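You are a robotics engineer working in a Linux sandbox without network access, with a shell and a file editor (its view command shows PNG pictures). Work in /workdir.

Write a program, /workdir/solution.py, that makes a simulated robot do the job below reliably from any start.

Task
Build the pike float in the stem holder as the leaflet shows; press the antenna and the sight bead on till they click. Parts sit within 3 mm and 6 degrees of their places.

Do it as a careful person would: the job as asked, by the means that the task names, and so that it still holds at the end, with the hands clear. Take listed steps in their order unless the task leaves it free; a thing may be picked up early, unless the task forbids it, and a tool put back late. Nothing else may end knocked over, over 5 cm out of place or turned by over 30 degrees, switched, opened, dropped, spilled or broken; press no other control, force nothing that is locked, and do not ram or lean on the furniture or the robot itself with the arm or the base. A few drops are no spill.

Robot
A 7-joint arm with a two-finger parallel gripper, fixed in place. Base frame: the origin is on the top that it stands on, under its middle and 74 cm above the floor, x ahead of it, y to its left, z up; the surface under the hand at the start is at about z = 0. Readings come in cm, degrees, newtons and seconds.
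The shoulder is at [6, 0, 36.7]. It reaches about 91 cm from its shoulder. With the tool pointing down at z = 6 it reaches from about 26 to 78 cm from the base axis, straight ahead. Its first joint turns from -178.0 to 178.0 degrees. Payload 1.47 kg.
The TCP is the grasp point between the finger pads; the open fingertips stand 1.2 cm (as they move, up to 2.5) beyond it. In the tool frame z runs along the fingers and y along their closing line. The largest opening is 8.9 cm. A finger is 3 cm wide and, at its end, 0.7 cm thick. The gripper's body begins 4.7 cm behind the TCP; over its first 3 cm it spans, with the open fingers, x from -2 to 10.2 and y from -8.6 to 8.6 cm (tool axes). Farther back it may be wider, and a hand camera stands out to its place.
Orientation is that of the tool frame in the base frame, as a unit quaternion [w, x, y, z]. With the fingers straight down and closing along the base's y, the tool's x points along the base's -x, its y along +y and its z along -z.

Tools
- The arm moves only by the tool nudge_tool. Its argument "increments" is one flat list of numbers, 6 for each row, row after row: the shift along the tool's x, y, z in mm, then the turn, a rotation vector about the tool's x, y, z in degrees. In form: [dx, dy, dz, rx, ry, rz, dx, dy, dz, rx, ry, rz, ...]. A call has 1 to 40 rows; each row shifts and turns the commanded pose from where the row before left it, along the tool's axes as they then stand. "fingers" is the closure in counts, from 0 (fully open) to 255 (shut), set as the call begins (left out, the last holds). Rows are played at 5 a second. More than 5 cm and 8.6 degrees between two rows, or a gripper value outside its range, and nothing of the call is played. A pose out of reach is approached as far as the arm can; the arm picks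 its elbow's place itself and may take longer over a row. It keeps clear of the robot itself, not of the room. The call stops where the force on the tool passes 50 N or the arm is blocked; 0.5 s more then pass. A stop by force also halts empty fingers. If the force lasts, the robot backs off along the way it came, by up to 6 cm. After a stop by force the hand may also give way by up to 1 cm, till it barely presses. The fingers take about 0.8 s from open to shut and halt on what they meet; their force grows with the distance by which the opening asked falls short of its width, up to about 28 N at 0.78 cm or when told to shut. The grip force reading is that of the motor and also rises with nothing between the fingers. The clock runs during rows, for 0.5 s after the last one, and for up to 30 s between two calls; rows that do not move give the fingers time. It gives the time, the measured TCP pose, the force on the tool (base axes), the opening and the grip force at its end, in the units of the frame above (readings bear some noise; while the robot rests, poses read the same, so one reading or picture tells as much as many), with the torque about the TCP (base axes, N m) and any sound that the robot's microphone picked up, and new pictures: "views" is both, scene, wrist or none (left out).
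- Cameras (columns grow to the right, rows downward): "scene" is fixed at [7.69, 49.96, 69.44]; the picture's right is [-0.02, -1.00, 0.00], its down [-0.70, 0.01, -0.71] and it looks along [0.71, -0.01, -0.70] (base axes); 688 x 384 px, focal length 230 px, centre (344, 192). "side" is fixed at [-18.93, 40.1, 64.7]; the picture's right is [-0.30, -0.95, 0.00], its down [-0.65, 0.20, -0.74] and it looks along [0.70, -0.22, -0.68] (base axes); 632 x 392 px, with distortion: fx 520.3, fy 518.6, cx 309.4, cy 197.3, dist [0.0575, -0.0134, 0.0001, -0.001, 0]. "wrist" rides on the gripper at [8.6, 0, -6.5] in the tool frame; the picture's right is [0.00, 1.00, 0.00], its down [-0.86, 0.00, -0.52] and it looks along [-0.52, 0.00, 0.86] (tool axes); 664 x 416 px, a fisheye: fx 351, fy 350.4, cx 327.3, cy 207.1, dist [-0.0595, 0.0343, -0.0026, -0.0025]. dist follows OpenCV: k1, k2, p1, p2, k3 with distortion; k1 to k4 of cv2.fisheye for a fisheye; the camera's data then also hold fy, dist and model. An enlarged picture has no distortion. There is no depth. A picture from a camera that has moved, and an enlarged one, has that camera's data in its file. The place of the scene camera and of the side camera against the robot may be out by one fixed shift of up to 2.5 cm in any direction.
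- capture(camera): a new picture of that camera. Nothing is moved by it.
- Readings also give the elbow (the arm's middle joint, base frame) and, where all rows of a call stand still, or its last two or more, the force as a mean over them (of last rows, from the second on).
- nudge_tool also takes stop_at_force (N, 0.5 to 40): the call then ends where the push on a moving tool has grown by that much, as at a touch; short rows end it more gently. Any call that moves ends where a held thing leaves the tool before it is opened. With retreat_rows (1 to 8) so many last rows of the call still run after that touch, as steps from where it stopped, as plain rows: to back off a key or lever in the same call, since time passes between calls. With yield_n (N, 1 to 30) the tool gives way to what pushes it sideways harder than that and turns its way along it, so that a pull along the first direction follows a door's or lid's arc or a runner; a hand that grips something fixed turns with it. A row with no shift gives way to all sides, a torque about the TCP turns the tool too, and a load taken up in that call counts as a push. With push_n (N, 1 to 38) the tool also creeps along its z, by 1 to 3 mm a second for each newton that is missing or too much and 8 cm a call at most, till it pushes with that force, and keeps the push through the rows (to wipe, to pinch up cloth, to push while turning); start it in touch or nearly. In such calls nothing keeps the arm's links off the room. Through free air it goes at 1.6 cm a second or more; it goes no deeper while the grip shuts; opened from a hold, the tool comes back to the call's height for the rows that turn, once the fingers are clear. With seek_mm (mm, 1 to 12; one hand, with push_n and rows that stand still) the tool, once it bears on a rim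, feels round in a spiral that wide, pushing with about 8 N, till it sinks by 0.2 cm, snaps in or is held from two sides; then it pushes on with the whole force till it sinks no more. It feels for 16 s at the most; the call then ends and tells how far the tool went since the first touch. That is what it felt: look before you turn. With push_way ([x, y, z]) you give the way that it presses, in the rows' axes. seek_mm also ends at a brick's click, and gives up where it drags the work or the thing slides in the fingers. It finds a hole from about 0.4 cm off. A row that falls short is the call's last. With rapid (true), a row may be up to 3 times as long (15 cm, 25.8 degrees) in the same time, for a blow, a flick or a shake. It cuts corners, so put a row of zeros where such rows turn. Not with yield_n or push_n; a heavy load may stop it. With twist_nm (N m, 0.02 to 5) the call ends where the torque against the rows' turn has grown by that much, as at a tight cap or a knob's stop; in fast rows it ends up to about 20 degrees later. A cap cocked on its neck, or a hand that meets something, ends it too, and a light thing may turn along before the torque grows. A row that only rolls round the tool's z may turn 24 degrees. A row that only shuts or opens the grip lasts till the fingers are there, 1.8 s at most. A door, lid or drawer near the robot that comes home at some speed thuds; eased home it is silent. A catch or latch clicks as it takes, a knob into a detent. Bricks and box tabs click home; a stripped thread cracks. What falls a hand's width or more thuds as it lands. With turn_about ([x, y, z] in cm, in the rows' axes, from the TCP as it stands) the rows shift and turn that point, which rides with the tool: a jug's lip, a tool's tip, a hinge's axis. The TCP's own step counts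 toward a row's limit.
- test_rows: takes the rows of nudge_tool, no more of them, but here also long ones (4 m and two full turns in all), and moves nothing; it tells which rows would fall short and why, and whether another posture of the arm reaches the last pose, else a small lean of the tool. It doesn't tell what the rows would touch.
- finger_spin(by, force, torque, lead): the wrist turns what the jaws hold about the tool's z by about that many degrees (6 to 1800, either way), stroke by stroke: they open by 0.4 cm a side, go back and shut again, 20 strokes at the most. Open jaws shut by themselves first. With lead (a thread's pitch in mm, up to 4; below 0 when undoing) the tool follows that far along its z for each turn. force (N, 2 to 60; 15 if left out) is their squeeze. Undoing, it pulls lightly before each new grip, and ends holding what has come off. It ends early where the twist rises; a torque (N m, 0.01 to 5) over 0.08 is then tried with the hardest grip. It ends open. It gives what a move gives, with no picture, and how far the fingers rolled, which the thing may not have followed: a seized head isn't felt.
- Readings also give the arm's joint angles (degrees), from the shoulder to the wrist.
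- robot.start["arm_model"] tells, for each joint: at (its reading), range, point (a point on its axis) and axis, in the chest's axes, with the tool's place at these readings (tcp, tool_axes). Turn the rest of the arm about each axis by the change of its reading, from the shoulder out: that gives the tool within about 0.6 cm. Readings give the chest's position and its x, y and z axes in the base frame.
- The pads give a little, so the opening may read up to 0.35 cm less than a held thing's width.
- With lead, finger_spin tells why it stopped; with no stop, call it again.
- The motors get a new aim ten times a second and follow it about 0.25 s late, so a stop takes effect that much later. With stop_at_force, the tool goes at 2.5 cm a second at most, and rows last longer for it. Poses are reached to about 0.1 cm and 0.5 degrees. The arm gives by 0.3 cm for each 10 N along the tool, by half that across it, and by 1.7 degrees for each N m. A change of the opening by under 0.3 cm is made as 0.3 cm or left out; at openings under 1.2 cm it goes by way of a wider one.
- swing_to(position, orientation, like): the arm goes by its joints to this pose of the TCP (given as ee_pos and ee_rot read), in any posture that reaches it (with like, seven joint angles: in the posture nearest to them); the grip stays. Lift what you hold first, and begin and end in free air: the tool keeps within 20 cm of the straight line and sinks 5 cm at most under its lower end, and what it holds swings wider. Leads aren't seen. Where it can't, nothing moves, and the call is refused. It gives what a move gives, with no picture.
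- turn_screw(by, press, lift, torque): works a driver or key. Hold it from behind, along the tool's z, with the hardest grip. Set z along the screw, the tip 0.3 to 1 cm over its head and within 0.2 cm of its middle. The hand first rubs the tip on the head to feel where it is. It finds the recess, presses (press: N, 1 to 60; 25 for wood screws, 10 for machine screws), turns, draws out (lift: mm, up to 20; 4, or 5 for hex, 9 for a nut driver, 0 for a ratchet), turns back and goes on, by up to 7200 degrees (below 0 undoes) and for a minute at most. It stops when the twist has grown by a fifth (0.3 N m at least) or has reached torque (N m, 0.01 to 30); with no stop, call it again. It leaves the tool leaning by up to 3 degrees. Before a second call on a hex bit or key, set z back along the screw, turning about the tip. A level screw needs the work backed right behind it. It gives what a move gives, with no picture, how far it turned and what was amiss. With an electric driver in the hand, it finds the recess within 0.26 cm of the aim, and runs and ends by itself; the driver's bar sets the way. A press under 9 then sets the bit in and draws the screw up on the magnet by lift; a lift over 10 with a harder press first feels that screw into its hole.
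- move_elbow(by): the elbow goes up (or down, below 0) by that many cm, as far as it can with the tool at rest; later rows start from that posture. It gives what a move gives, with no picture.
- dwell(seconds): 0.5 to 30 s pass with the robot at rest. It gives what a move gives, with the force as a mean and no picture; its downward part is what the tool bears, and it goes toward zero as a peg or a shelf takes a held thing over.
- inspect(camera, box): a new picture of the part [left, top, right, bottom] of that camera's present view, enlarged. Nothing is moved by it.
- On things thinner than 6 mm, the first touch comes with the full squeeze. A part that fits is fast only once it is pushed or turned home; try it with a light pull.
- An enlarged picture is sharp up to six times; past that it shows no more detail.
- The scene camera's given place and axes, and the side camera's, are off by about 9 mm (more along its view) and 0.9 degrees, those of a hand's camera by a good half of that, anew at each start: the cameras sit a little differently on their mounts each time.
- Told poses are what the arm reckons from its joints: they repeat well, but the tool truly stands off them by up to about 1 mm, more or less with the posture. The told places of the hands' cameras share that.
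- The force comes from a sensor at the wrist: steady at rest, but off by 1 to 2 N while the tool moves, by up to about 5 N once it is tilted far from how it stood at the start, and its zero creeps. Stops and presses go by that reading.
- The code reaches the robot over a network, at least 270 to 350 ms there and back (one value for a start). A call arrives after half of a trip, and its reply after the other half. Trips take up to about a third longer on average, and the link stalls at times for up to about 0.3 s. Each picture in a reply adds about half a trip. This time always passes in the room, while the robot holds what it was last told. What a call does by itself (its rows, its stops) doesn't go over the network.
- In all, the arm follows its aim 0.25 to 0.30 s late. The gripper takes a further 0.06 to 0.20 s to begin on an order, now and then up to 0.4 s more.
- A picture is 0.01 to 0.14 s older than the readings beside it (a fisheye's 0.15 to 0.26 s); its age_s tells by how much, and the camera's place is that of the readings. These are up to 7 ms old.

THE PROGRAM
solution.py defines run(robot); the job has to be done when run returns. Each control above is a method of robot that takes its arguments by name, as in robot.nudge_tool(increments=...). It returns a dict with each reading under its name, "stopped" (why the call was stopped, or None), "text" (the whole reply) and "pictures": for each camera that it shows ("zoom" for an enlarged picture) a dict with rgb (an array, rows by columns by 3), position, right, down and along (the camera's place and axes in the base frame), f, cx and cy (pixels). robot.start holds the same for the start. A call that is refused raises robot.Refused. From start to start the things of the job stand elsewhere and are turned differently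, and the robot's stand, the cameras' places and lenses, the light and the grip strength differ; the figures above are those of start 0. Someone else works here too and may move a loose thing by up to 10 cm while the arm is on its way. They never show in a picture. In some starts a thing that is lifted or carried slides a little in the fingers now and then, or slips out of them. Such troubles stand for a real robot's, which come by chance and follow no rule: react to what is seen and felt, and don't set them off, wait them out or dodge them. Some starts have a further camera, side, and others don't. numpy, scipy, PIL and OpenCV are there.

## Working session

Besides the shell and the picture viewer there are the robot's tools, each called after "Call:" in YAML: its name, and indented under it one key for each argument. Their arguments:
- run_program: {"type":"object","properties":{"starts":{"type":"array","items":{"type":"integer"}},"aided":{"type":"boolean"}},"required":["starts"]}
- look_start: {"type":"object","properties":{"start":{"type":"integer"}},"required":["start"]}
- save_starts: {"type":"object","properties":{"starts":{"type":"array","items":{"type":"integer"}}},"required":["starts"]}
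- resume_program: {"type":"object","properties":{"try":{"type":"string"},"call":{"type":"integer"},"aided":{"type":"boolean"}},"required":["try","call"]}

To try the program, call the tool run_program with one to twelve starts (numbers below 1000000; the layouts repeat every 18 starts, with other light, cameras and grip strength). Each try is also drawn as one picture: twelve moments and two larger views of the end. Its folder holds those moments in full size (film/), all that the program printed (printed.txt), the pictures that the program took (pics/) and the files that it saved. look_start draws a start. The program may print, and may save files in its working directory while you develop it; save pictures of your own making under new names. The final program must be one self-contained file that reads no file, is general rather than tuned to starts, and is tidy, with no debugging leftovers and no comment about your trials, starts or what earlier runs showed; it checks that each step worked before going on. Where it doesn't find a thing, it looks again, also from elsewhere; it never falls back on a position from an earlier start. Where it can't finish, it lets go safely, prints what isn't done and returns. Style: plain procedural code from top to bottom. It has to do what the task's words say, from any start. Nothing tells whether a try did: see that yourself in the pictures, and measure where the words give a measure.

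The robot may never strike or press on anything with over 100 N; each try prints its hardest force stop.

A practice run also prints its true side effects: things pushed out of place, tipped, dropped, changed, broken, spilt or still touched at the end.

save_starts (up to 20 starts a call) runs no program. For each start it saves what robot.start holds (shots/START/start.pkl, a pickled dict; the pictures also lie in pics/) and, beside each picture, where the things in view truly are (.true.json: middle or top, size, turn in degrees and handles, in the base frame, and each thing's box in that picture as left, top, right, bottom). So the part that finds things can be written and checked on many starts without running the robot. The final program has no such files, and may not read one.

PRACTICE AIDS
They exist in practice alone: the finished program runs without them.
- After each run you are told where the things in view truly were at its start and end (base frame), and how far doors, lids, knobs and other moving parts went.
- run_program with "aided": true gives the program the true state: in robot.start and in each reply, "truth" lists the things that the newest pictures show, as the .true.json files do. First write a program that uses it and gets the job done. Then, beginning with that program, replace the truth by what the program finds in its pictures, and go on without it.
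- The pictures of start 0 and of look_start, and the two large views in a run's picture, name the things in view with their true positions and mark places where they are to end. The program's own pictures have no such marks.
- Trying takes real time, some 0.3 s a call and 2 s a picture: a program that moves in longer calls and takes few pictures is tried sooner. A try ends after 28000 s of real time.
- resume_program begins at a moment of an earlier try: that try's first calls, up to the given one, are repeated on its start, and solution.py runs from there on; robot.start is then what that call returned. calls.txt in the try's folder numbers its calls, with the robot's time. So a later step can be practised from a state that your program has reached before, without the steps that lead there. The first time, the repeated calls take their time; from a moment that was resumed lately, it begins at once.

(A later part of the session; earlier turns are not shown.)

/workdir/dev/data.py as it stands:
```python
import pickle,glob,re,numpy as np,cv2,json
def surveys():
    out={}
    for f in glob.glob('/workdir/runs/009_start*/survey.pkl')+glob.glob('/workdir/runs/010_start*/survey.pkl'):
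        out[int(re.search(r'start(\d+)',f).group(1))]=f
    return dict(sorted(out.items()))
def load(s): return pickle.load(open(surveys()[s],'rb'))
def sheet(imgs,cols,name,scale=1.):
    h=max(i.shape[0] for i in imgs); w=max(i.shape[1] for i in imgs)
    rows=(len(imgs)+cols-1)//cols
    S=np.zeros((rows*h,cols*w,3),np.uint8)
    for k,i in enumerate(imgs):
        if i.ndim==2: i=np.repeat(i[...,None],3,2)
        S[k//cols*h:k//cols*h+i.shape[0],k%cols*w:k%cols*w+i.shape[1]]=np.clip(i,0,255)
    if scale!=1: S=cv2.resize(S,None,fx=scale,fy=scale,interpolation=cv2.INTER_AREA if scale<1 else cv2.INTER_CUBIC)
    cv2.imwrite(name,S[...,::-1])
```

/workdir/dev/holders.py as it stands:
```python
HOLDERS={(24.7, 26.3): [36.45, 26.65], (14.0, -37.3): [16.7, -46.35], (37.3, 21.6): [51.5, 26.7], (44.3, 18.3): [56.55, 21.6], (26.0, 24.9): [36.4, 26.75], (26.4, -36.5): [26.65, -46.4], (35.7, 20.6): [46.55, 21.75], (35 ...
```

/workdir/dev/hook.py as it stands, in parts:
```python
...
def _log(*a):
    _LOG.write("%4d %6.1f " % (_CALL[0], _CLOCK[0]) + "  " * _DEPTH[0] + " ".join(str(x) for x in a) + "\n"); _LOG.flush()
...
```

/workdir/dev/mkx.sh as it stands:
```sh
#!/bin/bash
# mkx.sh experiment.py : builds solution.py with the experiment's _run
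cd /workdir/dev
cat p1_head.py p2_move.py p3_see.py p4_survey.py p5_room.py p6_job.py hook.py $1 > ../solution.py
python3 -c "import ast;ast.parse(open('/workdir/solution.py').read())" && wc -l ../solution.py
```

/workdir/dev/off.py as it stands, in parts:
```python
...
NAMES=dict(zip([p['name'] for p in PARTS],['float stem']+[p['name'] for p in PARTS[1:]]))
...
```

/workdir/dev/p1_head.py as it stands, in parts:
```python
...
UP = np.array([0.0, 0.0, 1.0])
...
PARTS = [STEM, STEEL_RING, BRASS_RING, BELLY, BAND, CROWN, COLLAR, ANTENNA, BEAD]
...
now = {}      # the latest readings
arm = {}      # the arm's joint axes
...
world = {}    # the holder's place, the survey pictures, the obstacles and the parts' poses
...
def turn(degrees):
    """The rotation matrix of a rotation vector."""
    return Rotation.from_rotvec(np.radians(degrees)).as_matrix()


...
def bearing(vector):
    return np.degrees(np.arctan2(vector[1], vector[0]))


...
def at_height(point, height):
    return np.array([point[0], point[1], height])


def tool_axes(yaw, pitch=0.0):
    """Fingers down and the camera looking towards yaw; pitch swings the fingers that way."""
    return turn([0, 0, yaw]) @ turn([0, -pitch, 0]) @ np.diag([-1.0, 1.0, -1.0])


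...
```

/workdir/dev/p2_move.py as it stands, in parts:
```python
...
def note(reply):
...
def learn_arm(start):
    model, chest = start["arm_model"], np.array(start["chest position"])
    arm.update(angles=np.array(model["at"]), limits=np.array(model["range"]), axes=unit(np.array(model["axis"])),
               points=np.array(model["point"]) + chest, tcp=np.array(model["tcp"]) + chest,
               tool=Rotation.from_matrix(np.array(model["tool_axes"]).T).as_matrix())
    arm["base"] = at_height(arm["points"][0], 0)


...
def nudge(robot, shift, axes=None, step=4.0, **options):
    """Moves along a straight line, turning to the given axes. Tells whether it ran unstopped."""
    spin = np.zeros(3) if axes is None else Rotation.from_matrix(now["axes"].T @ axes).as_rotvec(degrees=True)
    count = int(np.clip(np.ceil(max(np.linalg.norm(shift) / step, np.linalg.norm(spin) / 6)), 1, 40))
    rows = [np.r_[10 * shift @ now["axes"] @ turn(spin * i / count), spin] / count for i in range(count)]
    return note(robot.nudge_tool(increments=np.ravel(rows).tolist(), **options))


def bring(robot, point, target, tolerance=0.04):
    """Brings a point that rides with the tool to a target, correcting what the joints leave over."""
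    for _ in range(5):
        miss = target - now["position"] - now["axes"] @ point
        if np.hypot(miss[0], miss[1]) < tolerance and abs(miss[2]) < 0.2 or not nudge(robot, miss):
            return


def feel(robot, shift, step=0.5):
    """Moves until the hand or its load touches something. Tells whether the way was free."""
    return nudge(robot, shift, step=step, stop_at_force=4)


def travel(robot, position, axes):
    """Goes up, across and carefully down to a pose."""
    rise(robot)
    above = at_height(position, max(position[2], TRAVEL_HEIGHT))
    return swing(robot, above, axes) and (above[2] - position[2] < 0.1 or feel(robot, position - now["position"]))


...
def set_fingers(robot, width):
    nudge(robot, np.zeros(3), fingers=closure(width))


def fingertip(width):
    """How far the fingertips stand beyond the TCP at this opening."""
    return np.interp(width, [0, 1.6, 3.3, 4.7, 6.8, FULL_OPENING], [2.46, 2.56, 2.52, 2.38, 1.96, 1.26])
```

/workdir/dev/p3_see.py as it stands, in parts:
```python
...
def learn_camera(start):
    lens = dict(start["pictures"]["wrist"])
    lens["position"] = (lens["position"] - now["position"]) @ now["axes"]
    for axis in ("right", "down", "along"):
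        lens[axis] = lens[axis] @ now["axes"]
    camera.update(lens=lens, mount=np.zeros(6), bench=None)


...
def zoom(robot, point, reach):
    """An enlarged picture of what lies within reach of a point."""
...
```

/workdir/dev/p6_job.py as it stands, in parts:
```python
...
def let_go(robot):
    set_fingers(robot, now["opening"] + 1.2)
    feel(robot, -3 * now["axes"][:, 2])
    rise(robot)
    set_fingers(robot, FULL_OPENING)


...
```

Call:
resume_program:
  try: "013_start9"
  call: 379
  aided: true

```text
start 9: the program ran to its end; ended at 826 s after 10 calls; force stops 0; side effects: none; picture: runs/014_start9/film.png
truly, at the start (base frame, cm): float stem middle [44.0, 22.2, 8.6], turned 0.0 degrees; small steel ring middle [59.4, 20.4, 0.5], turned -27.0 degrees; large brass ring middle [70.0, 31.5, 0.5], turned 71.0 degrees; balsa belly middle [54.0, 42.2, 2.4], turned 169.0 degrees; black band middle [53.0, 14.0, 0.5], turned 58.0 degrees; orange crown middle [82.9, 32.2, 1.5], turned 175.0 degrees; white collar middle [59.6, 14.2, 0.5], turned -24.0 degrees; lime antenna middle [44.0, 38.2, 3.8], turned 0.0 degrees; red sight bead middle [73.9, 38.1, 1.0], turned -11.0 degrees; thumb nut middle [28.5, 30.7, 0.8], turned 0.0 degrees; thumb nut middle [34.8, 30.7, 0.8], turned 0.0 degrees; steel spacer middle [29.0, 23.2, 0.5], turned 0.0 degrees; steel spacer middle [34.5, 23.2, 0.5], turned 0.0 degrees; mould top middle [14.0, 38.7, 0.8], turned 0.0 degrees; peg board middle [44.0, 30.4, 1.7], turned 0.0 degrees; sinker mould leaflet middle [14.0, 58.1, 13.3], turned 0.0 degrees
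truly, at the end (base frame, cm): float stem middle [56.5, 26.7, 8.2], turned 2.0 degrees; small steel ring middle [56.5, 26.6, 3.7], turned 127.0 degrees; large brass ring middle [56.5, 26.6, 4.6], turned 55.0 degrees; balsa belly middle [56.4, 26.6, 7.5], turned -117.0 degrees; black band middle [56.4, 26.6, 10.3], turned 68.0 degrees; orange crown middle [56.4, 26.7, 12.3], turned 167.0 degrees; white collar middle [56.5, 26.7, 14.3], turned -11.0 degrees; lime antenna middle [56.4, 26.7, 17.8], turned -63.0 degrees; red sight bead middle [73.9, 38.1, 1.0], turned -11.0 degrees; peg board middle [44.0, 30.4, 1.7], turned 0.0 degrees; thumb nut middle [34.8, 30.7, 0.8], turned 0.0 degrees; steel spacer middle [34.5, 23.2, 0.5], turned 0.0 degrees; pike float leaflet middle [56.5, 58.1, 13.3], turned 0.0 degrees; steel spacer middle [29.0, 23.2, 0.5], turned 0.0 degrees; thumb nut middle [28.5, 30.7, 0.8], turned 0.0 degrees
clicked False
clicked False
built None calls 10 clock 825.4 cpu 1
```

```bash
cd /workdir/dev; cat ../runs/014_start9/log.txt | cut -c1-330
```

```text
   1  792.8 - dwell [65.1, 21.8, 29.03] F [0.1, -0.6, 0.4] op 8.88  
   2  794.8 - nudge [65.1, 21.79, 29.02] F [0.2, -0.7, 0.4] op 0.0  
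   3  796.9 - swing [56.48, 26.75, 28.98] F [0.3, -0.9, 0.4] op 0.0  
   4  799.8 - nudge [56.51, 26.77, 24.11] F [0.2, -0.8, 0.4] op 0.0  
   5  803.8 - nudge [56.49, 26.84, 23.01] F [0.0, -0.9, 1.5] op 0.0 STOP stopped in row 16: the force on the tool changed by as much as was asked; the commanded po 
   5  803.8 push_n 15
   6  808.7 - nudge [56.92, 26.96, 22.87] F [0.3, -0.6, 15.7] op 0.0  
   6  808.7 [('float stem', [56.7, 26.7, 8.2], 1), ('white collar', [56.8, 26.9, 14.2], 1), ('lime antenna', [56.9, 26.9, 17.7], 2)]
   6  808.7 push_n 25
   7  813.6 - nudge [57.25, 27.14, 22.76] F [1.1, -0.6, 25.1] op 0.0  
   7  813.6 [('float stem', [56.5, 27.0, 8.1], 2), ('white collar', [56.6, 27.2, 14.2], 2), ('lime antenna', [57.0, 27.2, 17.7], 7)]
   7  813.6 push_n 32
   8  818.5 - nudge [57.48, 27.27, 22.74] F [1.6, -0.4, 31.9] op 0.0  
   8  818.5 [('float stem', [56.6, 27.0, 8.1], 3), ('white collar', [56.8, 27.3, 14.2], 3), ('lime antenna', [57.2, 27.3, 17.6], 8)]
   8  818.5 push_n 38
   9  823.3 - nudge [57.65, 27.27, 22.73] F [2.1, -0.2, 37.6] op 0.0  
   9  823.3 [('float stem', [56.7, 27.0, 8.1], 4), ('white collar', [56.9, 27.4, 14.2], 4), ('lime antenna', [57.3, 27.3, 17.6], 9)]
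  10  825.4 - nudge [56.65, 26.85, 24.48] F [0.2, -0.8, 0.3] op 0.0  
```

```bash
cd /workdir/dev; cat > x0.py <<'EOF'

def _setup(robot, start):
    s0 = _pk.load(open("/workdir/shots/%d/start.pkl" % start, "rb"))
    note(s0); learn_arm(s0); learn_camera(s0)
    note(robot.dwell(seconds=0.5))
def _tr(*names):
    _log("   TRUTH", [(n[:6], _TRUTH[n]["centre"], _TRUTH[n].get("tilt")) for n in names if n in _TRUTH])
def xpress(robot, limit=42, step=0.25):
    start, given = now["position"], np.zeros(3)
    while not now["clicked"] and np.linalg.norm(now["force"]) < limit and given[2] > -4:
        shift = at_height(0.8 * (start - now["position"]), -step)
        given += shift
        nudge(robot, shift); _tr("float stem", "lime antenna", "red sight bead")
    nudge(robot, -given)
EOF
cat > x1.py <<'EOF'
def _run(robot):
    _setup(robot, 9)
    world["holder"] = np.array([56.51, 26.79, 3.0])
    top = np.array([56.51, 26.79, 19.75])
    axes = tool_axes(bearing(world["holder"] - arm["base"]) + 180)
    set_fingers(robot, 0.7)
    travel(robot, top + UP * (fingertip(0.7) + 1.5), axes)
    bring(robot, np.zeros(3), top + UP * (fingertip(0.7) + 1.2))
    zoom(robot, top, 3)
    feel(robot, -1.6 * UP, 0.1)
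    zoom(robot, top, 3)
    now["clicked"] = False
    xpress(robot)
    print("clicked", now["clicked"])
    nudge(robot, UP * 5)
EOF
cat x0.py x1.py > xx.py; ./mkx.sh xx.py
```

```text
1140 ../solution.py
```

Call:
resume_program:
  try: "013_start9"
  call: 379
  aided: true

```text
start 9: the program ran to its end; ended at 820 s after 20 calls; force stops 0; side effects: pike antenna is still touched; picture: runs/015_start9/film.png
truly, at the start (base frame, cm): float stem middle [44.0, 22.2, 8.6], turned 0.0 degrees; small steel ring middle [59.4, 20.4, 0.5], turned -27.0 degrees; large brass ring middle [70.0, 31.5, 0.5], turned 71.0 degrees; balsa belly middle [54.0, 42.2, 2.4], turned 169.0 degrees; black band middle [53.0, 14.0, 0.5], turned 58.0 degrees; orange crown middle [82.9, 32.2, 1.5], turned 175.0 degrees; white collar middle [59.6, 14.2, 0.5], turned -24.0 degrees; lime antenna middle [44.0, 38.2, 3.8], turned 0.0 degrees; red sight bead middle [73.9, 38.1, 1.0], turned -11.0 degrees; thumb nut middle [28.5, 30.7, 0.8], turned 0.0 degrees; thumb nut middle [34.8, 30.7, 0.8], turned 0.0 degrees; steel spacer middle [29.0, 23.2, 0.5], turned 0.0 degrees; steel spacer middle [34.5, 23.2, 0.5], turned 0.0 degrees; mould top middle [14.0, 38.7, 0.8], turned 0.0 degrees; peg board middle [44.0, 30.4, 1.7], turned 0.0 degrees; sinker mould leaflet middle [14.0, 58.1, 13.3], turned 0.0 degrees
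truly, at the end (base frame, cm): float stem middle [56.5, 26.7, 13.3], turned 0.0 degrees; large brass ring middle [56.4, 26.7, 9.7], turned 53.0 degrees; balsa belly middle [56.4, 26.7, 12.6], turned -120.0 degrees; black band middle [56.4, 26.7, 15.4], turned 66.0 degrees; orange crown middle [56.5, 26.7, 17.4], turned 164.0 degrees; white collar middle [56.5, 26.7, 19.4], turned -16.0 degrees; lime antenna middle [56.5, 26.7, 22.8], turned -63.0 degrees; red sight bead middle [73.9, 38.1, 1.0], turned -11.0 degrees; peg board middle [44.0, 30.4, 1.7], turned 0.0 degrees; thumb nut middle [34.8, 30.7, 0.8], turned 0.0 degrees; steel spacer middle [34.5, 23.2, 0.5], turned 0.0 degrees; pike float leaflet middle [56.5, 58.1, 13.3], turned 0.0 degrees; steel spacer middle [29.0, 23.2, 0.5], turned 0.0 degrees; thumb nut middle [28.5, 30.7, 0.8], turned 0.0 degrees
clicked True
built None calls 20 clock 820.0 cpu 1
```

```bash
cd /workdir/dev; cat ../runs/015_start9/log.txt | cut -c1-200; ls ../runs/015_start9/pics
```

```text
   1  792.8 - dwell [65.08, 21.79, 29.03] F [0.2, -0.6, 0.5] op 8.88  
   2  794.6 - nudge [65.08, 21.78, 29.02] F [0.2, -0.7, 0.5] op 0.73  
   3  796.7 - swing [56.5, 26.8, 28.96] F [0.2, -0.7, 0.3] op 0.73  
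   4  799.8 - nudge [56.51, 26.78, 23.81] F [0.3, -0.8, 0.4] op 0.73  
   5  800.8 - nudge [56.5, 26.79, 23.45] F [0.2, -0.5, 0.3] op 0.73  
   7  805.6 - nudge [56.57, 26.83, 22.22] F [0.0, -0.7, 1.8] op 0.73 STOP stopped in row 16: the force on the tool changed by as much as was asked; the commanded po 
   9  807.2 - nudge [56.54, 26.84, 22.19] F [0.2, -0.8, 4.5] op 0.73  
   9  807.2    TRUTH [('lime a', [56.5, 26.7, 17.8], 1), ('red si', [73.9, 38.1, 1.0], 0)]
  10  808.3 - nudge [56.71, 26.83, 22.2] F [0.2, -0.6, 6.8] op 0.73  
  10  808.3    TRUTH [('lime a', [56.7, 26.7, 17.8], 1), ('red si', [73.9, 38.1, 1.0], 0)]
  11  809.4 - nudge [56.62, 26.85, 22.15] F [0.3, -0.8, 9.5] op 0.73  
  11  809.4    TRUTH [('lime a', [56.6, 26.8, 17.8], 1), ('red si', [73.9, 38.1, 1.0], 0)]
  12  810.4 - nudge [56.64, 26.84, 22.14] F [0.1, -0.8, 11.9] op 0.73  
  12  810.4    TRUTH [('lime a', [56.6, 26.8, 17.8], 1), ('red si', [73.9, 38.1, 1.0], 0)]
  13  811.5 - nudge [56.71, 26.89, 22.11] F [0.2, -0.9, 15.5] op 0.73  
  13  811.5    TRUTH [('lime a', [56.7, 26.8, 17.7], 2), ('red si', [73.9, 38.1, 1.0], 0)]
  14  812.6 - nudge [56.71, 26.93, 22.07] F [0.1, -0.8, 18.0] op 0.73  
  14  812.6    TRUTH [('lime a', [56.6, 26.9, 17.7], 5), ('red si', [73.9, 38.1, 1.0], 0)]
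  15  813.6 - nudge [56.58, 26.9, 22.05] F [0.1, -0.8, 20.7] op 0.79  
  15  813.6    TRUTH [('lime a', [56.5, 26.9, 17.7], 6), ('red si', [73.9, 38.1, 1.0], 0)]
  16  815.4 - nudge [56.66, 26.92, 22.01] F [0.1, -0.7, 23.4] op 0.76  
  16  815.4    TRUTH [('lime a', [56.5, 26.9, 17.7], 6), ('red si', [73.9, 38.1, 1.0], 0)]
  17  816.4 - nudge [56.68, 26.87, 22.0] F [0.0, -0.6, 25.8] op 0.76  
  17  816.4    TRUTH [('lime a', [56.6, 26.9, 17.7], 6), ('red si', [73.9, 38.1, 1.0], 0)]
  18  817.5 - nudge [56.67, 26.82, 22.01] F [0.3, -0.7, 29.3] op 0.49  ['heard: snap']
  18  817.5    TRUTH [('lime a', [56.7, 26.8, 17.6], 1), ('red si', [73.9, 38.1, 1.0], 0)]
  19  818.7 - nudge [56.55, 26.81, 22.14] F [0.2, -0.7, -0.3] op 0.49  
  20  820.0 - nudge [56.49, 26.8, 27.11] F [0.1, -0.6, -0.7] op 0.49  
428_zoom.json
428_zoom.png
434_zoom.json
434_zoom.png
436_zoom.json
436_zoom.png
```

```bash
cd /workdir/dev; cat > x1.py <<'EOF'
def _run(robot):
    p = np.array(robot.start["ee_pos"])
    start, xy = min([(9, (56.51, 26.79), (65.1, 21.8)), (14, (46.41, 26.72), (39.35, 19.68)), (10, (41.49, 26.81), (50.14, 21.71))], key=lambda e: np.linalg.norm(p[:2] - e[2]))[:2]
    _setup(robot, start)
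    world["holder"] = np.array([*xy, 3.0])
    top = np.array([*xy, 19.75])
    axes = tool_axes(bearing(world["holder"] - arm["base"]) + 180)
    set_fingers(robot, 0.75)
    travel(robot, top + UP * (fingertip(0.7) + 1.5), axes)
    bring(robot, np.zeros(3), top + UP * (fingertip(0.7) + 1.2))
    zoom(robot, top - 3 * UP, 6)
    feel(robot, -1.6 * UP, 0.1)
    nudge(robot, -0.15 * UP)
    set_fingers(robot, 0)
    now["clicked"] = False
    xpress(robot)
    print("clicked", now["clicked"])
    let_go(robot)
EOF
cat x0.py x1.py > xx.py; ./mkx.sh xx.py; ls ../shots
```

```text
1143 ../solution.py
0
1
10
1003
1011
1020
11
12
123456
13
14
15
16
17
18
19
2
20
21
22
23
27
3
30
32
39
4
45
48
5
500001
500002
6
7
777777
8
9
999998
```

Call:
resume_program:
  try: "013_start9"
  call: 379
  aided: true

```text
start 9: the program ran to its end; ended at 825 s after 22 calls; force stops 0; side effects: none; picture: runs/016_start9/film.png
truly, at the start (base frame, cm): float stem middle [44.0, 22.2, 8.6], turned 0.0 degrees; small steel ring middle [59.4, 20.4, 0.5], turned -27.0 degrees; large brass ring middle [70.0, 31.5, 0.5], turned 71.0 degrees; balsa belly middle [54.0, 42.2, 2.4], turned 169.0 degrees; black band middle [53.0, 14.0, 0.5], turned 58.0 degrees; orange crown middle [82.9, 32.2, 1.5], turned 175.0 degrees; white collar middle [59.6, 14.2, 0.5], turned -24.0 degrees; lime antenna middle [44.0, 38.2, 3.8], turned 0.0 degrees; red sight bead middle [73.9, 38.1, 1.0], turned -11.0 degrees; thumb nut middle [28.5, 30.7, 0.8], turned 0.0 degrees; thumb nut middle [34.8, 30.7, 0.8], turned 0.0 degrees; steel spacer middle [29.0, 23.2, 0.5], turned 0.0 degrees; steel spacer middle [34.5, 23.2, 0.5], turned 0.0 degrees; mould top middle [14.0, 38.7,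 0.8], turned 0.0 degrees; peg board middle [44.0, 30.4, 1.7], turned 0.0 degrees; sinker mould leaflet middle [14.0, 58.1, 13.3], turned 0.0 degrees
truly, at the end (base frame, cm): large brass ring middle [56.5, 26.6, 4.6], turned 53.0 degrees; balsa belly middle [56.5, 26.6, 7.5], turned -120.0 degrees; black band middle [56.5, 26.7, 10.3], turned 66.0 degrees; orange crown middle [56.5, 26.7, 12.3], turned 164.0 degrees; white collar middle [56.5, 26.7, 14.3], turned -16.0 degrees; lime antenna middle [56.5, 26.7, 17.7], turned -62.0 degrees; red sight bead middle [73.9, 38.1, 1.0], turned -11.0 degrees; peg board middle [44.0, 30.4, 1.7], turned 0.0 degrees; thumb nut middle [34.8, 30.7, 0.8], turned 0.0 degrees; steel spacer middle [34.5, 23.2, 0.5], turned 0.0 degrees; pike float leaflet middle [56.5, 58.1, 13.3], turned 0.0 degrees; steel spacer middle [29.0, 23.2, 0.5], turned 0.0 degrees; thumb nut middle [28.5, 30.7, 0.8], turned 0.0 degrees
clicked True
built None calls 22 clock 824.3 cpu 0
```

Call:
resume_program:
  try: "013_start14"
  call: 437
  aided: true

```text
start 14: the program ran to its end; ended at 947 s after 20 calls; force stops 0; side effects: none; picture: runs/017_start14/film.png
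truly, at the start (base frame, cm): float stem middle [32.0, 22.9, 8.6], turned 0.0 degrees; small steel ring middle [42.7, 32.0, 0.5], turned -21.0 degrees; large brass ring middle [44.4, 11.1, 0.5], turned 172.0 degrees; balsa belly middle [59.9, 31.4, 3.3], turned -109.0 degrees; black band middle [60.8, 31.4, 0.5], turned -16.0 degrees; orange crown middle [56.0, 11.2, 1.5], turned 91.0 degrees; white collar middle [63.1, 12.5, 0.5], turned -28.0 degrees; lime antenna middle [32.1, 38.9, 3.8], turned 0.0 degrees; red sight bead middle [73.4, 34.2, 1.0], turned -169.0 degrees; stock red and navy float middle [64.8, -33.3, 30.2], turned 31.0 degrees; stock red and navy float middle [65.8, -35.0, 30.2], turned -154.0 degrees; blue-lidded stock jar middle [65.7, -35.0, 37.1], turned 180.0 degrees
truly, at the end (base frame, cm): float stem middle [46.5, 26.7, 8.2], turned -9.0 degrees; small steel ring middle [46.5, 26.7, 3.7], turned -83.0 degrees; large brass ring middle [46.5, 26.7, 4.6], turned 169.0 degrees; balsa belly middle [46.5, 26.8, 7.5], turned -111.0 degrees; black band middle [46.5, 26.8, 10.3], turned -14.0 degrees; orange crown middle [46.5, 26.8, 12.3], turned 113.0 degrees; white collar middle [46.5, 26.8, 14.3], turned 141.0 degrees; lime antenna middle [46.5, 26.7, 17.7], turned -37.0 degrees; red sight bead middle [73.4, 34.2, 1.0], turned -169.0 degrees; peg board middle [32.1, 31.2, 1.7], turned 0.0 degrees; thumb nut middle [24.8, 30.7, 0.8], turned 0.0 degrees; steel spacer middle [24.5, 23.2, 0.5], turned 0.0 degrees; pike float leaflet middle [46.5, 58.1, 13.3], turned 0.0 degrees; steel spacer middle [19.0, 23.2, 0.5], turned 0.0 degrees; thumb nut middle [18.5, 30.7, 0.8], turned 0.0 degrees
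clicked True
built None calls 20 clock 947.0 cpu 1
```

```bash
cd /workdir/dev; cat ../runs/016_start9/log.txt ../runs/017_start14/log.txt | sed 's/the force on the tool changed.*//' | cut -c1-200
```

```text
   1  792.8 - dwell [65.08, 21.79, 29.03] F [0.2, -0.6, 0.5] op 8.88  
   2  794.6 - nudge [65.08, 21.78, 29.02] F [0.2, -0.7, 0.5] op 0.73  
   3  796.7 - swing [56.5, 26.8, 28.96] F [0.2, -0.7, 0.3] op 0.73  
   4  799.8 - nudge [56.51, 26.78, 23.81] F [0.3, -0.8, 0.4] op 0.73  
   5  800.8 - nudge [56.5, 26.79, 23.45] F [0.2, -0.5, 0.3] op 0.73  
   7  805.6 - nudge [56.52, 26.83, 22.22] F [0.1, -0.7, 1.7] op 0.73 STOP stopped in row 16: 
   8  806.7 - nudge [56.6, 26.76, 22.22] F [-0.1, -0.8, 3.5] op 0.73  
   9  808.2 - nudge [56.56, 26.76, 22.23] F [0.0, -0.6, 3.8] op 0.49  
  10  809.3 - nudge [56.67, 26.81, 22.19] F [0.1, -0.9, 6.1] op 0.49  
  10  809.3    TRUTH [('lime a', [56.6, 26.7, 17.8], 0), ('red si', [73.9, 38.1, 1.0], 0)]
  11  810.3 - nudge [56.64, 26.88, 22.17] F [0.1, -0.7, 8.6] op 0.49  
  11  810.3    TRUTH [('lime a', [56.6, 26.8, 17.8], 0), ('red si', [73.9, 38.1, 1.0], 0)]
  12  811.4 - nudge [56.63, 26.84, 22.16] F [0.1, -0.7, 12.3] op 0.49  
  12  811.4    TRUTH [('lime a', [56.6, 26.7, 17.8], 1), ('red si', [73.9, 38.1, 1.0], 0)]
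  13  812.5 - nudge [56.65, 26.72, 22.19] F [0.0, -0.7, 14.8] op 0.49  
  13  812.5    TRUTH [('lime a', [56.6, 26.7, 17.8], 1), ('red si', [73.9, 38.1, 1.0], 0)]
  14  813.6 - nudge [56.67, 26.82, 22.18] F [0.1, -0.8, 18.6] op 0.49  
  14  813.6    TRUTH [('lime a', [56.7, 26.8, 17.7], 1), ('red si', [73.9, 38.1, 1.0], 0)]
  15  814.7 - nudge [56.65, 26.87, 22.18] F [0.1, -0.8, 21.1] op 0.49  
  15  814.7    TRUTH [('lime a', [56.7, 26.8, 17.7], 1), ('red si', [73.9, 38.1, 1.0], 0)]
  16  815.7 - nudge [56.66, 26.75, 22.16] F [0.2, -0.8, 23.7] op 0.49  
  16  815.7    TRUTH [('lime a', [56.7, 26.7, 17.7], 1), ('red si', [73.9, 38.1, 1.0], 0)]
  17  816.8 - nudge [56.61, 26.83, 22.05] F [0.1, -0.6, 26.1] op 0.49  ['heard: snap']
  17  816.8    TRUTH [('lime a', [56.7, 26.8, 17.6], 2), ('red si', [73.9, 38.1, 1.0], 0)]
  18  817.9 - nudge [56.49, 26.78, 22.1] F [0.0, -1.0, 1.4] op 0.49  
  19  819.3 - nudge [56.53, 26.81, 22.11] F [0.0, -0.6, 3.0] op 1.68  
  20  821.4 - nudge [56.53, 26.81, 25.0] F [0.2, -0.9, 0.2] op 1.68  
  21  822.5 - nudge [56.57, 26.78, 29.01] F [0.0, -0.8, -0.2] op 1.68  
  22  824.3 - nudge [56.6, 26.79, 29.03] F [0.1, -0.8, 0.3] op 8.88  
   1  915.7 - dwell [39.39, 19.69, 28.98] F [0.2, 0.1, 0.3] op 8.89  
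   2  917.5 - nudge [39.39, 19.69, 28.97] F [0.2, 0.0, 0.3] op 0.72  
   3  921.9 - swing [46.39, 26.77, 28.98] F [0.1, -0.3, 0.2] op 0.72  
   4  925.0 - nudge [46.45, 26.64, 23.66] F [0.1, -0.1, 0.4] op 0.72  
   5  926.1 - nudge [46.4, 26.73, 23.48] F [0.2, -0.4, 0.3] op 0.72  
   7  930.8 - nudge [46.49, 26.78, 22.25] F [0.5, -0.4, 1.7] op 0.72 STOP stopped in row 16: 
   8  931.9 - nudge [46.48, 26.78, 22.23] F [0.5, -0.5, 3.8] op 0.72  
   9  933.2 - nudge [46.45, 26.74, 22.24] F [0.3, -0.3, 3.2] op 0.47  
  10  934.3 - nudge [46.58, 26.88, 22.22] F [0.2, -0.3, 7.1] op 0.47  
  10  934.3    TRUTH [('float ', [46.6, 26.8, 8.2], 1), ('lime a', [46.6, 26.9, 17.8], 0), ('red si', [73.4, 34.2, 1.0], 0)]
  11  935.3 - nudge [46.52, 26.77, 22.21] F [0.0, -0.3, 9.8] op 0.47  
  11  935.3    TRUTH [('float ', [46.5, 26.7, 8.2], 1), ('lime a', [46.6, 26.8, 17.8], 0), ('red si', [73.4, 34.2, 1.0], 0)]
  12  936.4 - nudge [46.61, 26.73, 22.17] F [0.3, -0.3, 14.0] op 0.47  
  12  936.4    TRUTH [('float ', [46.6, 26.7, 8.2], 1), ('lime a', [46.7, 26.8, 17.7], 1), ('red si', [73.4, 34.2, 1.0], 0)]
  13  937.5 - nudge [46.51, 26.82, 22.18] F [0.2, -0.2, 16.9] op 0.47  
  13  937.5    TRUTH [('float ', [46.6, 26.8, 8.2], 1), ('lime a', [46.6, 26.9, 17.7], 1), ('red si', [73.4, 34.2, 1.0], 0)]
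  14  938.5 - nudge [46.58, 26.81, 22.16] F [0.5, 0.0, 19.3] op 0.47  
  14  938.5    TRUTH [('float ', [46.6, 26.8, 8.1], 1), ('lime a', [46.7, 26.9, 17.7], 1), ('red si', [73.4, 34.2, 1.0], 0)]
  15  939.6 - nudge [46.49, 26.82, 22.08] F [0.2, -0.1, 22.6] op 0.47  ['heard: snap']
  15  939.6    TRUTH [('float ', [46.6, 26.8, 8.1], 1), ('lime a', [46.6, 26.9, 17.6], 1), ('red si', [73.4, 34.2, 1.0], 0)]
  16  940.7 - nudge [46.48, 26.72, 22.11] F [0.6, 0.0, 1.7] op 0.47  
  17  942.0 - nudge [46.48, 26.72, 22.12] F [0.1, -0.1, 2.7] op 1.69  
  18  944.0 - nudge [46.45, 26.74, 25.1] F [-0.1, -0.3, 0.4] op 1.69  
  19  945.1 - nudge [46.48, 26.73, 28.94] F [-0.1, -0.2, 0.4] op 1.69  
  20  947.0 - nudge [46.49, 26.74, 28.95] F [0.0, -0.2, 0.6] op 8.89  
```

```bash
cd /workdir/dev; cat off.py | head -60; python3 - <<'EOF'
import json,glob,numpy as np
names=["float stem","small steel ring","large brass ring","balsa belly","black band","orange crown","white collar","lime antenna","red sight bead"]
for s in sorted(int(p.split('/')[-1]) for p in glob.glob('/workdir/shots/*')):
    T={}
    for f in glob.glob('/workdir/shots/%d/pics/*.true.json'%s):
        d=json.load(open(f))
        for t in (d if isinstance(d,list) else d.get('things',[])): T[t['name']]=t
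    h=[k for k in T if 'holder' in k]
    lf=[k for k in T if 'pike float leaflet' in k]
    hc=np.array(T[h[0]].get('centre') or T[h[0]].get('top')) if h else None
    print(s, s%18, hc, T[lf[0]]['centre'] if lf else None, [k for k in T if k not in names][:0], ' '.join('%d,%d'%tuple((np.array(T[n]['centre'])-hc)[:2]) if n in T and hc is not None else '-' for n in names))
EOF
```

```text
from data import *
exec(''.join(open(f'/workdir/dev/{f}.py').read() for f in ('p1_head','p2_move','p3_see','p4_survey','p5_room','p6_job')))
import time
np.set_printoptions(suppress=True,linewidth=200,precision=2)
from holders import HOLDERS
NAMES=dict(zip([p['name'] for p in PARTS],['float stem']+[p['name'] for p in PARTS[1:]]))
def closes(s):
    out,T,H=pickle.load(open(glob.glob(f'/workdir/runs/011_start{s}/close.pkl')[0],'rb'))
    camera.update(mount=np.zeros(6),bench=None)
    for tag,v,P in out: develop(v,v['tool'])
    return out,T,H
def draw(part,v,c,a,im=None):
    im=v['rgb'].copy() if im is None else im; P,n=outline(part,a,eye(v)-c)
    for u in project(v,c+P): cv2.circle(im,tuple(int(x*16) for x in u),16,(0,255,255),-1,cv2.LINE_AA,4)
    return im
DBG=[]
def old(s):
    v,T,H=load(s); H=np.array(HOLDERS[tuple(T['float stem']['centre'][:2])])
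    camera.update(mount=np.zeros(6),bench=None)
    vs=[develop(pic,R) for pic,p,R,_ in v]
    return vs,T,H
def dist(sp,c): return ' '.join('%.0f:%.2f'%(d,x) for d,x in zip(np.linalg.norm(sp[:3,:2]-c[:2],axis=1),DBG))
0 0 None None [] - - - - - - - - -
1 1 None [47.5, -51.6, 13.3] [] - - - - - - - - -
2 2 None [54.2, 57.8, 13.3] [] - - - - - - - - -
3 3 None [56.6, 52.9, 13.3] [] - - - - - - - - -
4 4 None [36.5, 58.1, 13.3] [] - - - - - - - - -
5 5 None None [] - - - - - - - - -
6 6 None None [] - - - - - - - - -
7 7 None [46.5, 58.1, 13.3] [] - - - - - - - - -
8 8 None [37.6, 58.2, 13.3] [] - - - - - - - - -
9 9 None None [] - - - - - - - - -
10 10 None None [] - - - - - - - - -
11 11 None None [] - - - - - - - - -
12 12 None None [] - - - - - - - - -
13 13 None None [] - - - - - - - - -
14 14 None None [] - - - - - - - - -
15 15 None None [] - - - - - - - - -
16 16 None None [] - - - - - - - - -
17 17 None None [] - - - - - - - - -
18 0 None None [] - - - - - - - - -
19 1 None None [] - - - - - - - - -
20 2 None None [] - - - - - - - - -
21 3 None None [] - - - - - - - - -
22 4 None None [] - - - - - - - - -
23 5 None None [] - - - - - - - - -
27 9 None [56.5, 58.0, 13.3] [] - - - - - - - - -
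30 12 None [73.9, 8.2, 13.3] [] - - - - - - - - -
32 14 None [46.5, 58.1, 13.3] [] - - - - - - - - -
39 3 None None [] - - - - - - - - -
45 9 None None [] - - - - - - - - -
48 12 None None [] - - - - - - - - -
1003 13 None None [] - - - - - - - - -
1011 3 None [56.6, 52.9, 13.3] [] - - - - - - - - -
1020 12 None [73.9, 8.2, 13.3] [] - - - - - - - - -
123456 12 None None [] - - - - - - - - -
500001 15 None [47.6, 53.9, 13.3] [] - - - - - - - - -
500002 16 None None [] - - - - - - - - -
777777 15 None None [] - - - - - - - - -
999998 8 None [37.6, 58.2, 13.3] [] - - - - - - - - -
```

View /workdir/runs/013_start4/film.png

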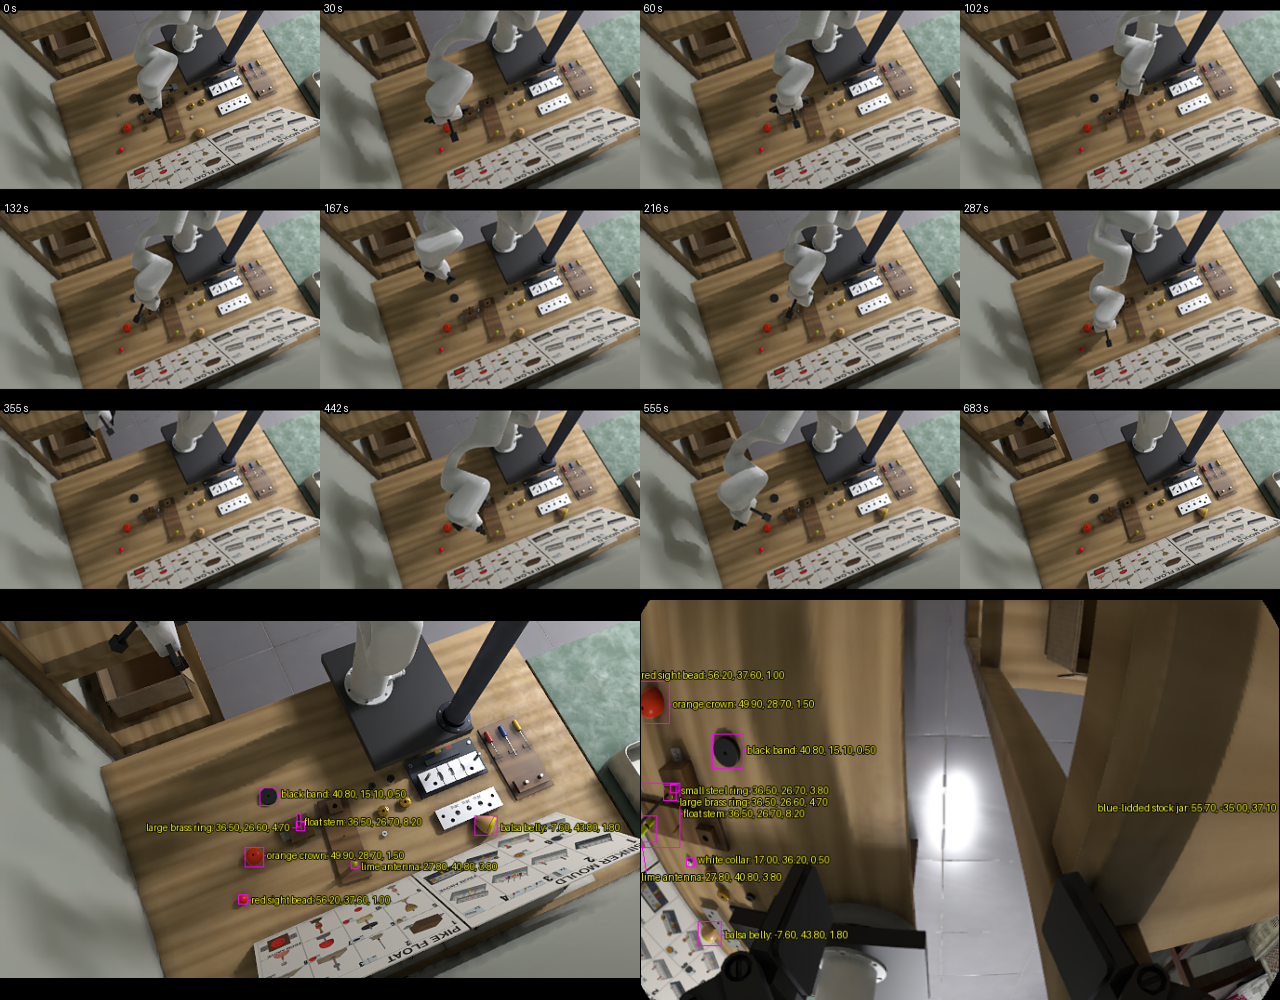

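```bash
cd /workdir/dev; cat data.py | head -30; python3 - <<'EOF'
exec(open('/workdir/dev/off.py').read())
for s in range(18):
    v,T,H=load(s); H=np.array(HOLDERS[tuple(T['float stem']['centre'][:2])])
    lf=np.array(T['pike float leaflet']['centre']) if 'pike float leaflet' in T else None
    a=bearing(lf[:2]-H[:2])-90 if lf is not None else 0
    R=turn([0,0,a])[:2,:2]
    f=lambda n:(np.array(T[n]['centre'][:2])-H[:2])@R
    print(s,'H',H[:2],'rot %.0f'%a,'base',np.round((np.array([6,0])-H[:2])@R), ' '.join('%d,%d'%tuple(f(NAMES[p['name']])) if NAMES[p['name']] in T else '-' for p in PARTS), 'max %.0f'%max(np.linalg.norm(f(n)) for n in NAMES.values() if n in T), [ (n[:12],np.round(f(n))) for n in T if 'jar' in n][:1])
EOF
grep -n "spots balsa\|> look\|STOP" ../runs/013_start4/log.txt | grep -v "as was asked\|changed by" | cut -c1-220 | head -30
```

```text
import pickle,glob,re,numpy as np,cv2,json
def surveys():
    out={}
    for f in glob.glob('/workdir/runs/009_start*/survey.pkl')+glob.glob('/workdir/runs/010_start*/survey.pkl'):
        out[int(re.search(r'start(\d+)',f).group(1))]=f
    return dict(sorted(out.items()))
def load(s): return pickle.load(open(surveys()[s],'rb'))
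def sheet(imgs,cols,name,scale=1.):
    h=max(i.shape[0] for i in imgs); w=max(i.shape[1] for i in imgs)
    rows=(len(imgs)+cols-1)//cols
    S=np.zeros((rows*h,cols*w,3),np.uint8)
    for k,i in enumerate(imgs):
        if i.ndim==2: i=np.repeat(i[...,None],3,2)
        S[k//cols*h:k//cols*h+i.shape[0],k%cols*w:k%cols*w+i.shape[1]]=np.clip(i,0,255)
    if scale!=1: S=cv2.resize(S,None,fx=scale,fy=scale,interpolation=cv2.INTER_AREA if scale<1 else cv2.INTER_CUBIC)
    cv2.imwrite(name,S[...,::-1])
0 H [36.45 26.65] rot -0 base [-30. -27.] -11,0 12,12 18,18 -9,-11 13,0 1,-15 0,-6 -8,15 4,-8 max 26 []
1 H [ 16.7  -46.35] rot -100 base [-44. -18.] -8,-4 16,-4 15,13 -15,-14 -1,-17 2,7 -13,-16 -11,11 14,6 max 22 []
2 H [51.5 26.7] rot -5 base [-43. -31.] -13,-6 4,8 11,11 -11,4 7,-9 -5,-17 -4,15 -12,9 24,-2 max 24 []
3 H [56.55 21.6 ] rot -0 base [-51. -22.] -12,-3 8,-5 16,2 -18,-4 18,9 1,-12 6,14 -11,12 0,14 max 21 []
4 H [36.4  26.75] rot -0 base [-30. -27.] -10,-1 14,-6 4,5 -19,18 4,-11 13,1 -19,9 -8,14 19,10 max 27 []
5 H [ 26.65 -46.4 ] rot -90 base [-46. -21.] -9,0 26,3 -10,-8 1,-9 17,11 -1,13 -26,-8 -13,15 9,-2 max 28 []
6 H [46.55 21.75] rot -4 base [-39. -25.] -10,-1 12,16 5,16 5,9 29,5 11,-6 11,0 -11,13 -3,-14 max 30 [('blue-lidded ', array([ 24., -60.]))]
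7 H [46.45 26.75] rot -0 base [-40. -27.] -11,-9 -1,-9 17,-5 12,8 0,-16 9,-10 -1,12 -12,6 12,2 max 18 []
8 H [36.45 26.65] rot -2 base [-29. -28.] -13,-3 -3,9 7,-7 21,-6 16,3 4,14 9,-11 -12,12 -8,-10 max 22 []
9 H [56.45 26.75] rot -0 base [-50. -27.] -12,-4 2,-6 13,4 -2,15 -3,-12 26,5 3,-12 -12,11 17,11 max 27 []
10 H [41.45 26.75] rot -0 base [-35. -27.] -12,-4 -6,-16 -2,-7 11,10 1,14 20,0 -3,-18 -12,11 -22,13 max 26 [('blue-lidded ', array([ 19., -62.]))]
11 H [41.5 26.6] rot -17 base [-26. -36.] -11,-9 -5,12 12,8 10,-10 -6,-16 10,-1 -23,13 -15,6 23,7 max 27 [('blue-lidded ', array([ 36., -54.]))]
12 H [ 51.57 -14.1 ] rot -45 base [-42. -22.] -13,-1 -4,17 17,-2 -4,-5 25,-5 1,10 9,-5 -13,14 -3,-8 max 26 []
13 H [ 16.7 -46.5] rot -95 base [-45. -15.] -12,-7 21,13 8,-1 20,4 23,-4 6,-8 15,0 -12,8 -22,7 max 26 []
14 H [46.4 26.7] rot -0 base [-40. -27.] -14,-3 -3,5 -1,-15 13,4 14,4 9,-15 16,-14 -14,12 26,7 max 28 [('blue-lidded ', array([ 19., -62.]))]
15 H [36.6 26.6] rot -22 base [-18. -36.] -10,-11 -3,-17 8,1 -22,11 20,3 0,8 3,-8 -15,3 19,17 max 26 [('blue-lidded ', array([ 41., -50.]))]
16 H [51.35 21.75] rot -2 base [-45. -23.] -13,-6 10,4 -4,5 1,-10 17,6 1,9 -17,17 -13,9 18,-11 max 25 [('blue-lidded ', array([ 21., -61.]))]
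17 H [41.5  26.65] rot 0 base [-36. -27.] -13,-4 0,-9 2,14 5,-12 -2,-20 14,-8 8,18 -13,11 6,8 max 21 []
47:  37   63.9       spots balsa belly ([ 45.35 -21.14], [61.35 18.61], [17.85 43.86], [46.35  5.86]) ([ 45.91 -22.58   1.12], [0.05 0.96 0.26]) TRUE [16.8, 45.0, 2.4] tilt 180
261: 213  453.2       spots balsa belly ([ 45.35 -21.14], [29.85 39.86], [ 43.85 -10.64], [26.1  25.36]) ([ 44.96 -18.45   1.45], [-0.37  0.91  0.21]) TRUE [-7.6, 43.8, 1.8] tilt 73
270: 217  475.0     - swing [52.4, -13.83, 29.04] F [0.1, 0.9, 0.0] op 8.88 STOP the arm was blocked; the commanded pose is now the measured one ['the forearm leant on something, up to 25 N', 'stops so far: 1']
271: 218  476.3     - swing [52.61, -13.78, 29.07] F [0.1, 0.7, 0.1] op 8.88 STOP the arm was blocked; the commanded pose is now the measured one ['the forearm leant on something, up to 34 N', 'stops so far: 2']
272: 219  478.0     - swing [52.62, -13.67, 29.11] F [-0.1, 0.9, 0.5] op 8.88 STOP the arm was blocked (forearm on something outside); the commanded pose is now the measured ['the forearm leant on something, up to 71 N',
273: 220  479.7     - swing [52.17, -13.73, 29.09] F [0.1, 0.7, 0.1] op 8.88 STOP the arm was blocked; the commanded pose is now the measured one ['the forearm leant on something, up to 33 N', 'hardest press of base, tru
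300: 254  537.3       spots balsa belly ([60.35 19.11], [46.1   6.11], [24.1  16.61], [24.6  11.86]) ([63.76 18.85  1.9 ], [-0.96 -0.06  0.27]) TRUE [-7.6, 43.8, 1.8] tilt 73
337: 294  610.0       spots balsa belly ([61.1  18.61], [45.85  5.36], [ 45.85 -21.14], [51.1   4.61]) ([64.14 18.79  1.66], [-0.91 -0.27  0.32]) TRUE [-7.6, 43.8, 1.8] tilt 73
352: 310  646.8     - swing [49.7, -15.34, 29.51] F [1.2, 2.5, 0.0] op 8.88 STOP the arm was blocked (forearm on something outside); the commanded pose is now the measured ['the forearm leant on something, up to 49 N', '
353: 311  648.0     - swing [49.75, -15.29, 29.5] F [-0.5, 1.1, 0.4] op 8.88 STOP the arm was blocked (forearm on something outside); the commanded pose is now the measured ['the forearm leant on something, up to 51 N', 
354: 312  649.8     - swing [49.67, -15.21, 29.44] F [-0.5, 2.0, 1.1] op 8.88 STOP the arm was blocked (forearm on something outside); the commanded pose is now the measured ['the forearm leant on something, up to 53 N',
355: 313  653.4     - swing [48.46, -15.39, 29.54] F [147.3, 63.3, -69.8] op 8.77 STOP the force on the tool passed its limit at 223 N (the readings are from after the stop); th ['the forearm leant on something, up to 41
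356: 314  655.4     - swing [48.48, -15.4, 29.55] F [151.3, 77.7, -31.9] op 8.77 STOP the arm was blocked (forearm on something outside); the commanded pose is now the measured ['the forearm leant on something, up to 409
357: 315  657.4     - swing [48.48, -15.4, 29.55] F [150.8, 77.0, -30.1] op 8.77 STOP the arm was blocked (forearm on something outside); the commanded pose is now the measured ['the forearm leant on something, up to 377
358: 316  659.4     - swing [48.48, -15.4, 29.55] F [149.5, 76.2, -26.2] op 8.77 STOP the arm was blocked (forearm on something outside); the commanded pose is now the measured ['the forearm leant on something, up to 377
359: 317  661.3     - swing [48.48, -15.4, 29.55] F [150.1, 76.9, -28.1] op 8.77 STOP the arm was blocked (forearm on something outside); the commanded pose is now the measured ['the forearm leant on something, up to 377
360: 318  663.3     - swing [48.48, -15.4, 29.55] F [149.9, 76.5, -27.5] op 8.77 STOP the arm was blocked (forearm on something outside); the commanded pose is now the measured ['the forearm leant on something, up to 379
361: 319  665.2     - swing [48.48, -15.4, 29.55] F [150.1, 76.7, -28.6] op 8.77 STOP the arm was blocked (forearm on something outside); the commanded pose is now the measured ['the forearm leant on something, up to 377
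364: 320  667.2     - swing [48.48, -15.4, 29.55] F [151.5, 77.7, -33.2] op 8.77 STOP the arm was blocked (forearm on something outside); the commanded pose is now the measured ['the forearm leant on something, up to 377
365: 321  669.2     - swing [48.48, -15.4, 29.55] F [150.5, 77.0, -30.4] op 8.77 STOP the arm was blocked (forearm on something outside); the commanded pose is now the measured ['the forearm leant on something, up to 376
366: 322  671.7     - swing [48.48, -15.4, 29.55] F [149.5, 76.7, -26.8] op 8.77 STOP the arm was blocked (forearm on something outside); the commanded pose is now the measured ['the forearm leant on something, up to 377
367: 323  674.3     - swing [48.48, -15.4, 29.55] F [150.4, 77.1, -30.2] op 8.77 STOP the arm was blocked (forearm on something outside); the commanded pose is now the measured ['the forearm leant on something, up to 376
368: 324  676.8     - swing [48.48, -15.4, 29.55] F [151.4, 77.8, -33.7] op 8.77 STOP the arm was blocked (forearm on something outside); the commanded pose is now the measured ['the forearm leant on something, up to 376
369: 325  678.8     - swing [48.48, -15.4, 29.55] F [150.1, 77.5, -30.0] op 8.77 STOP the arm was blocked (forearm on something outside); the commanded pose is now the measured ['the forearm leant on something, up to 377
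370: 326  680.8     - swing [48.48, -15.4, 29.55] F [150.5, 77.5, -31.4] op 8.8 STOP the arm was blocked (forearm on something outside); the commanded pose is now the measured ['the forearm leant on something, up to 376 
371: 327  682.8     - swing [48.48, -15.4, 29.55] F [150.3, 77.2, -30.9] op 8.8 STOP the arm was blocked (forearm on something outside); the commanded pose is now the measured ['the forearm leant on something, up to 376 
```

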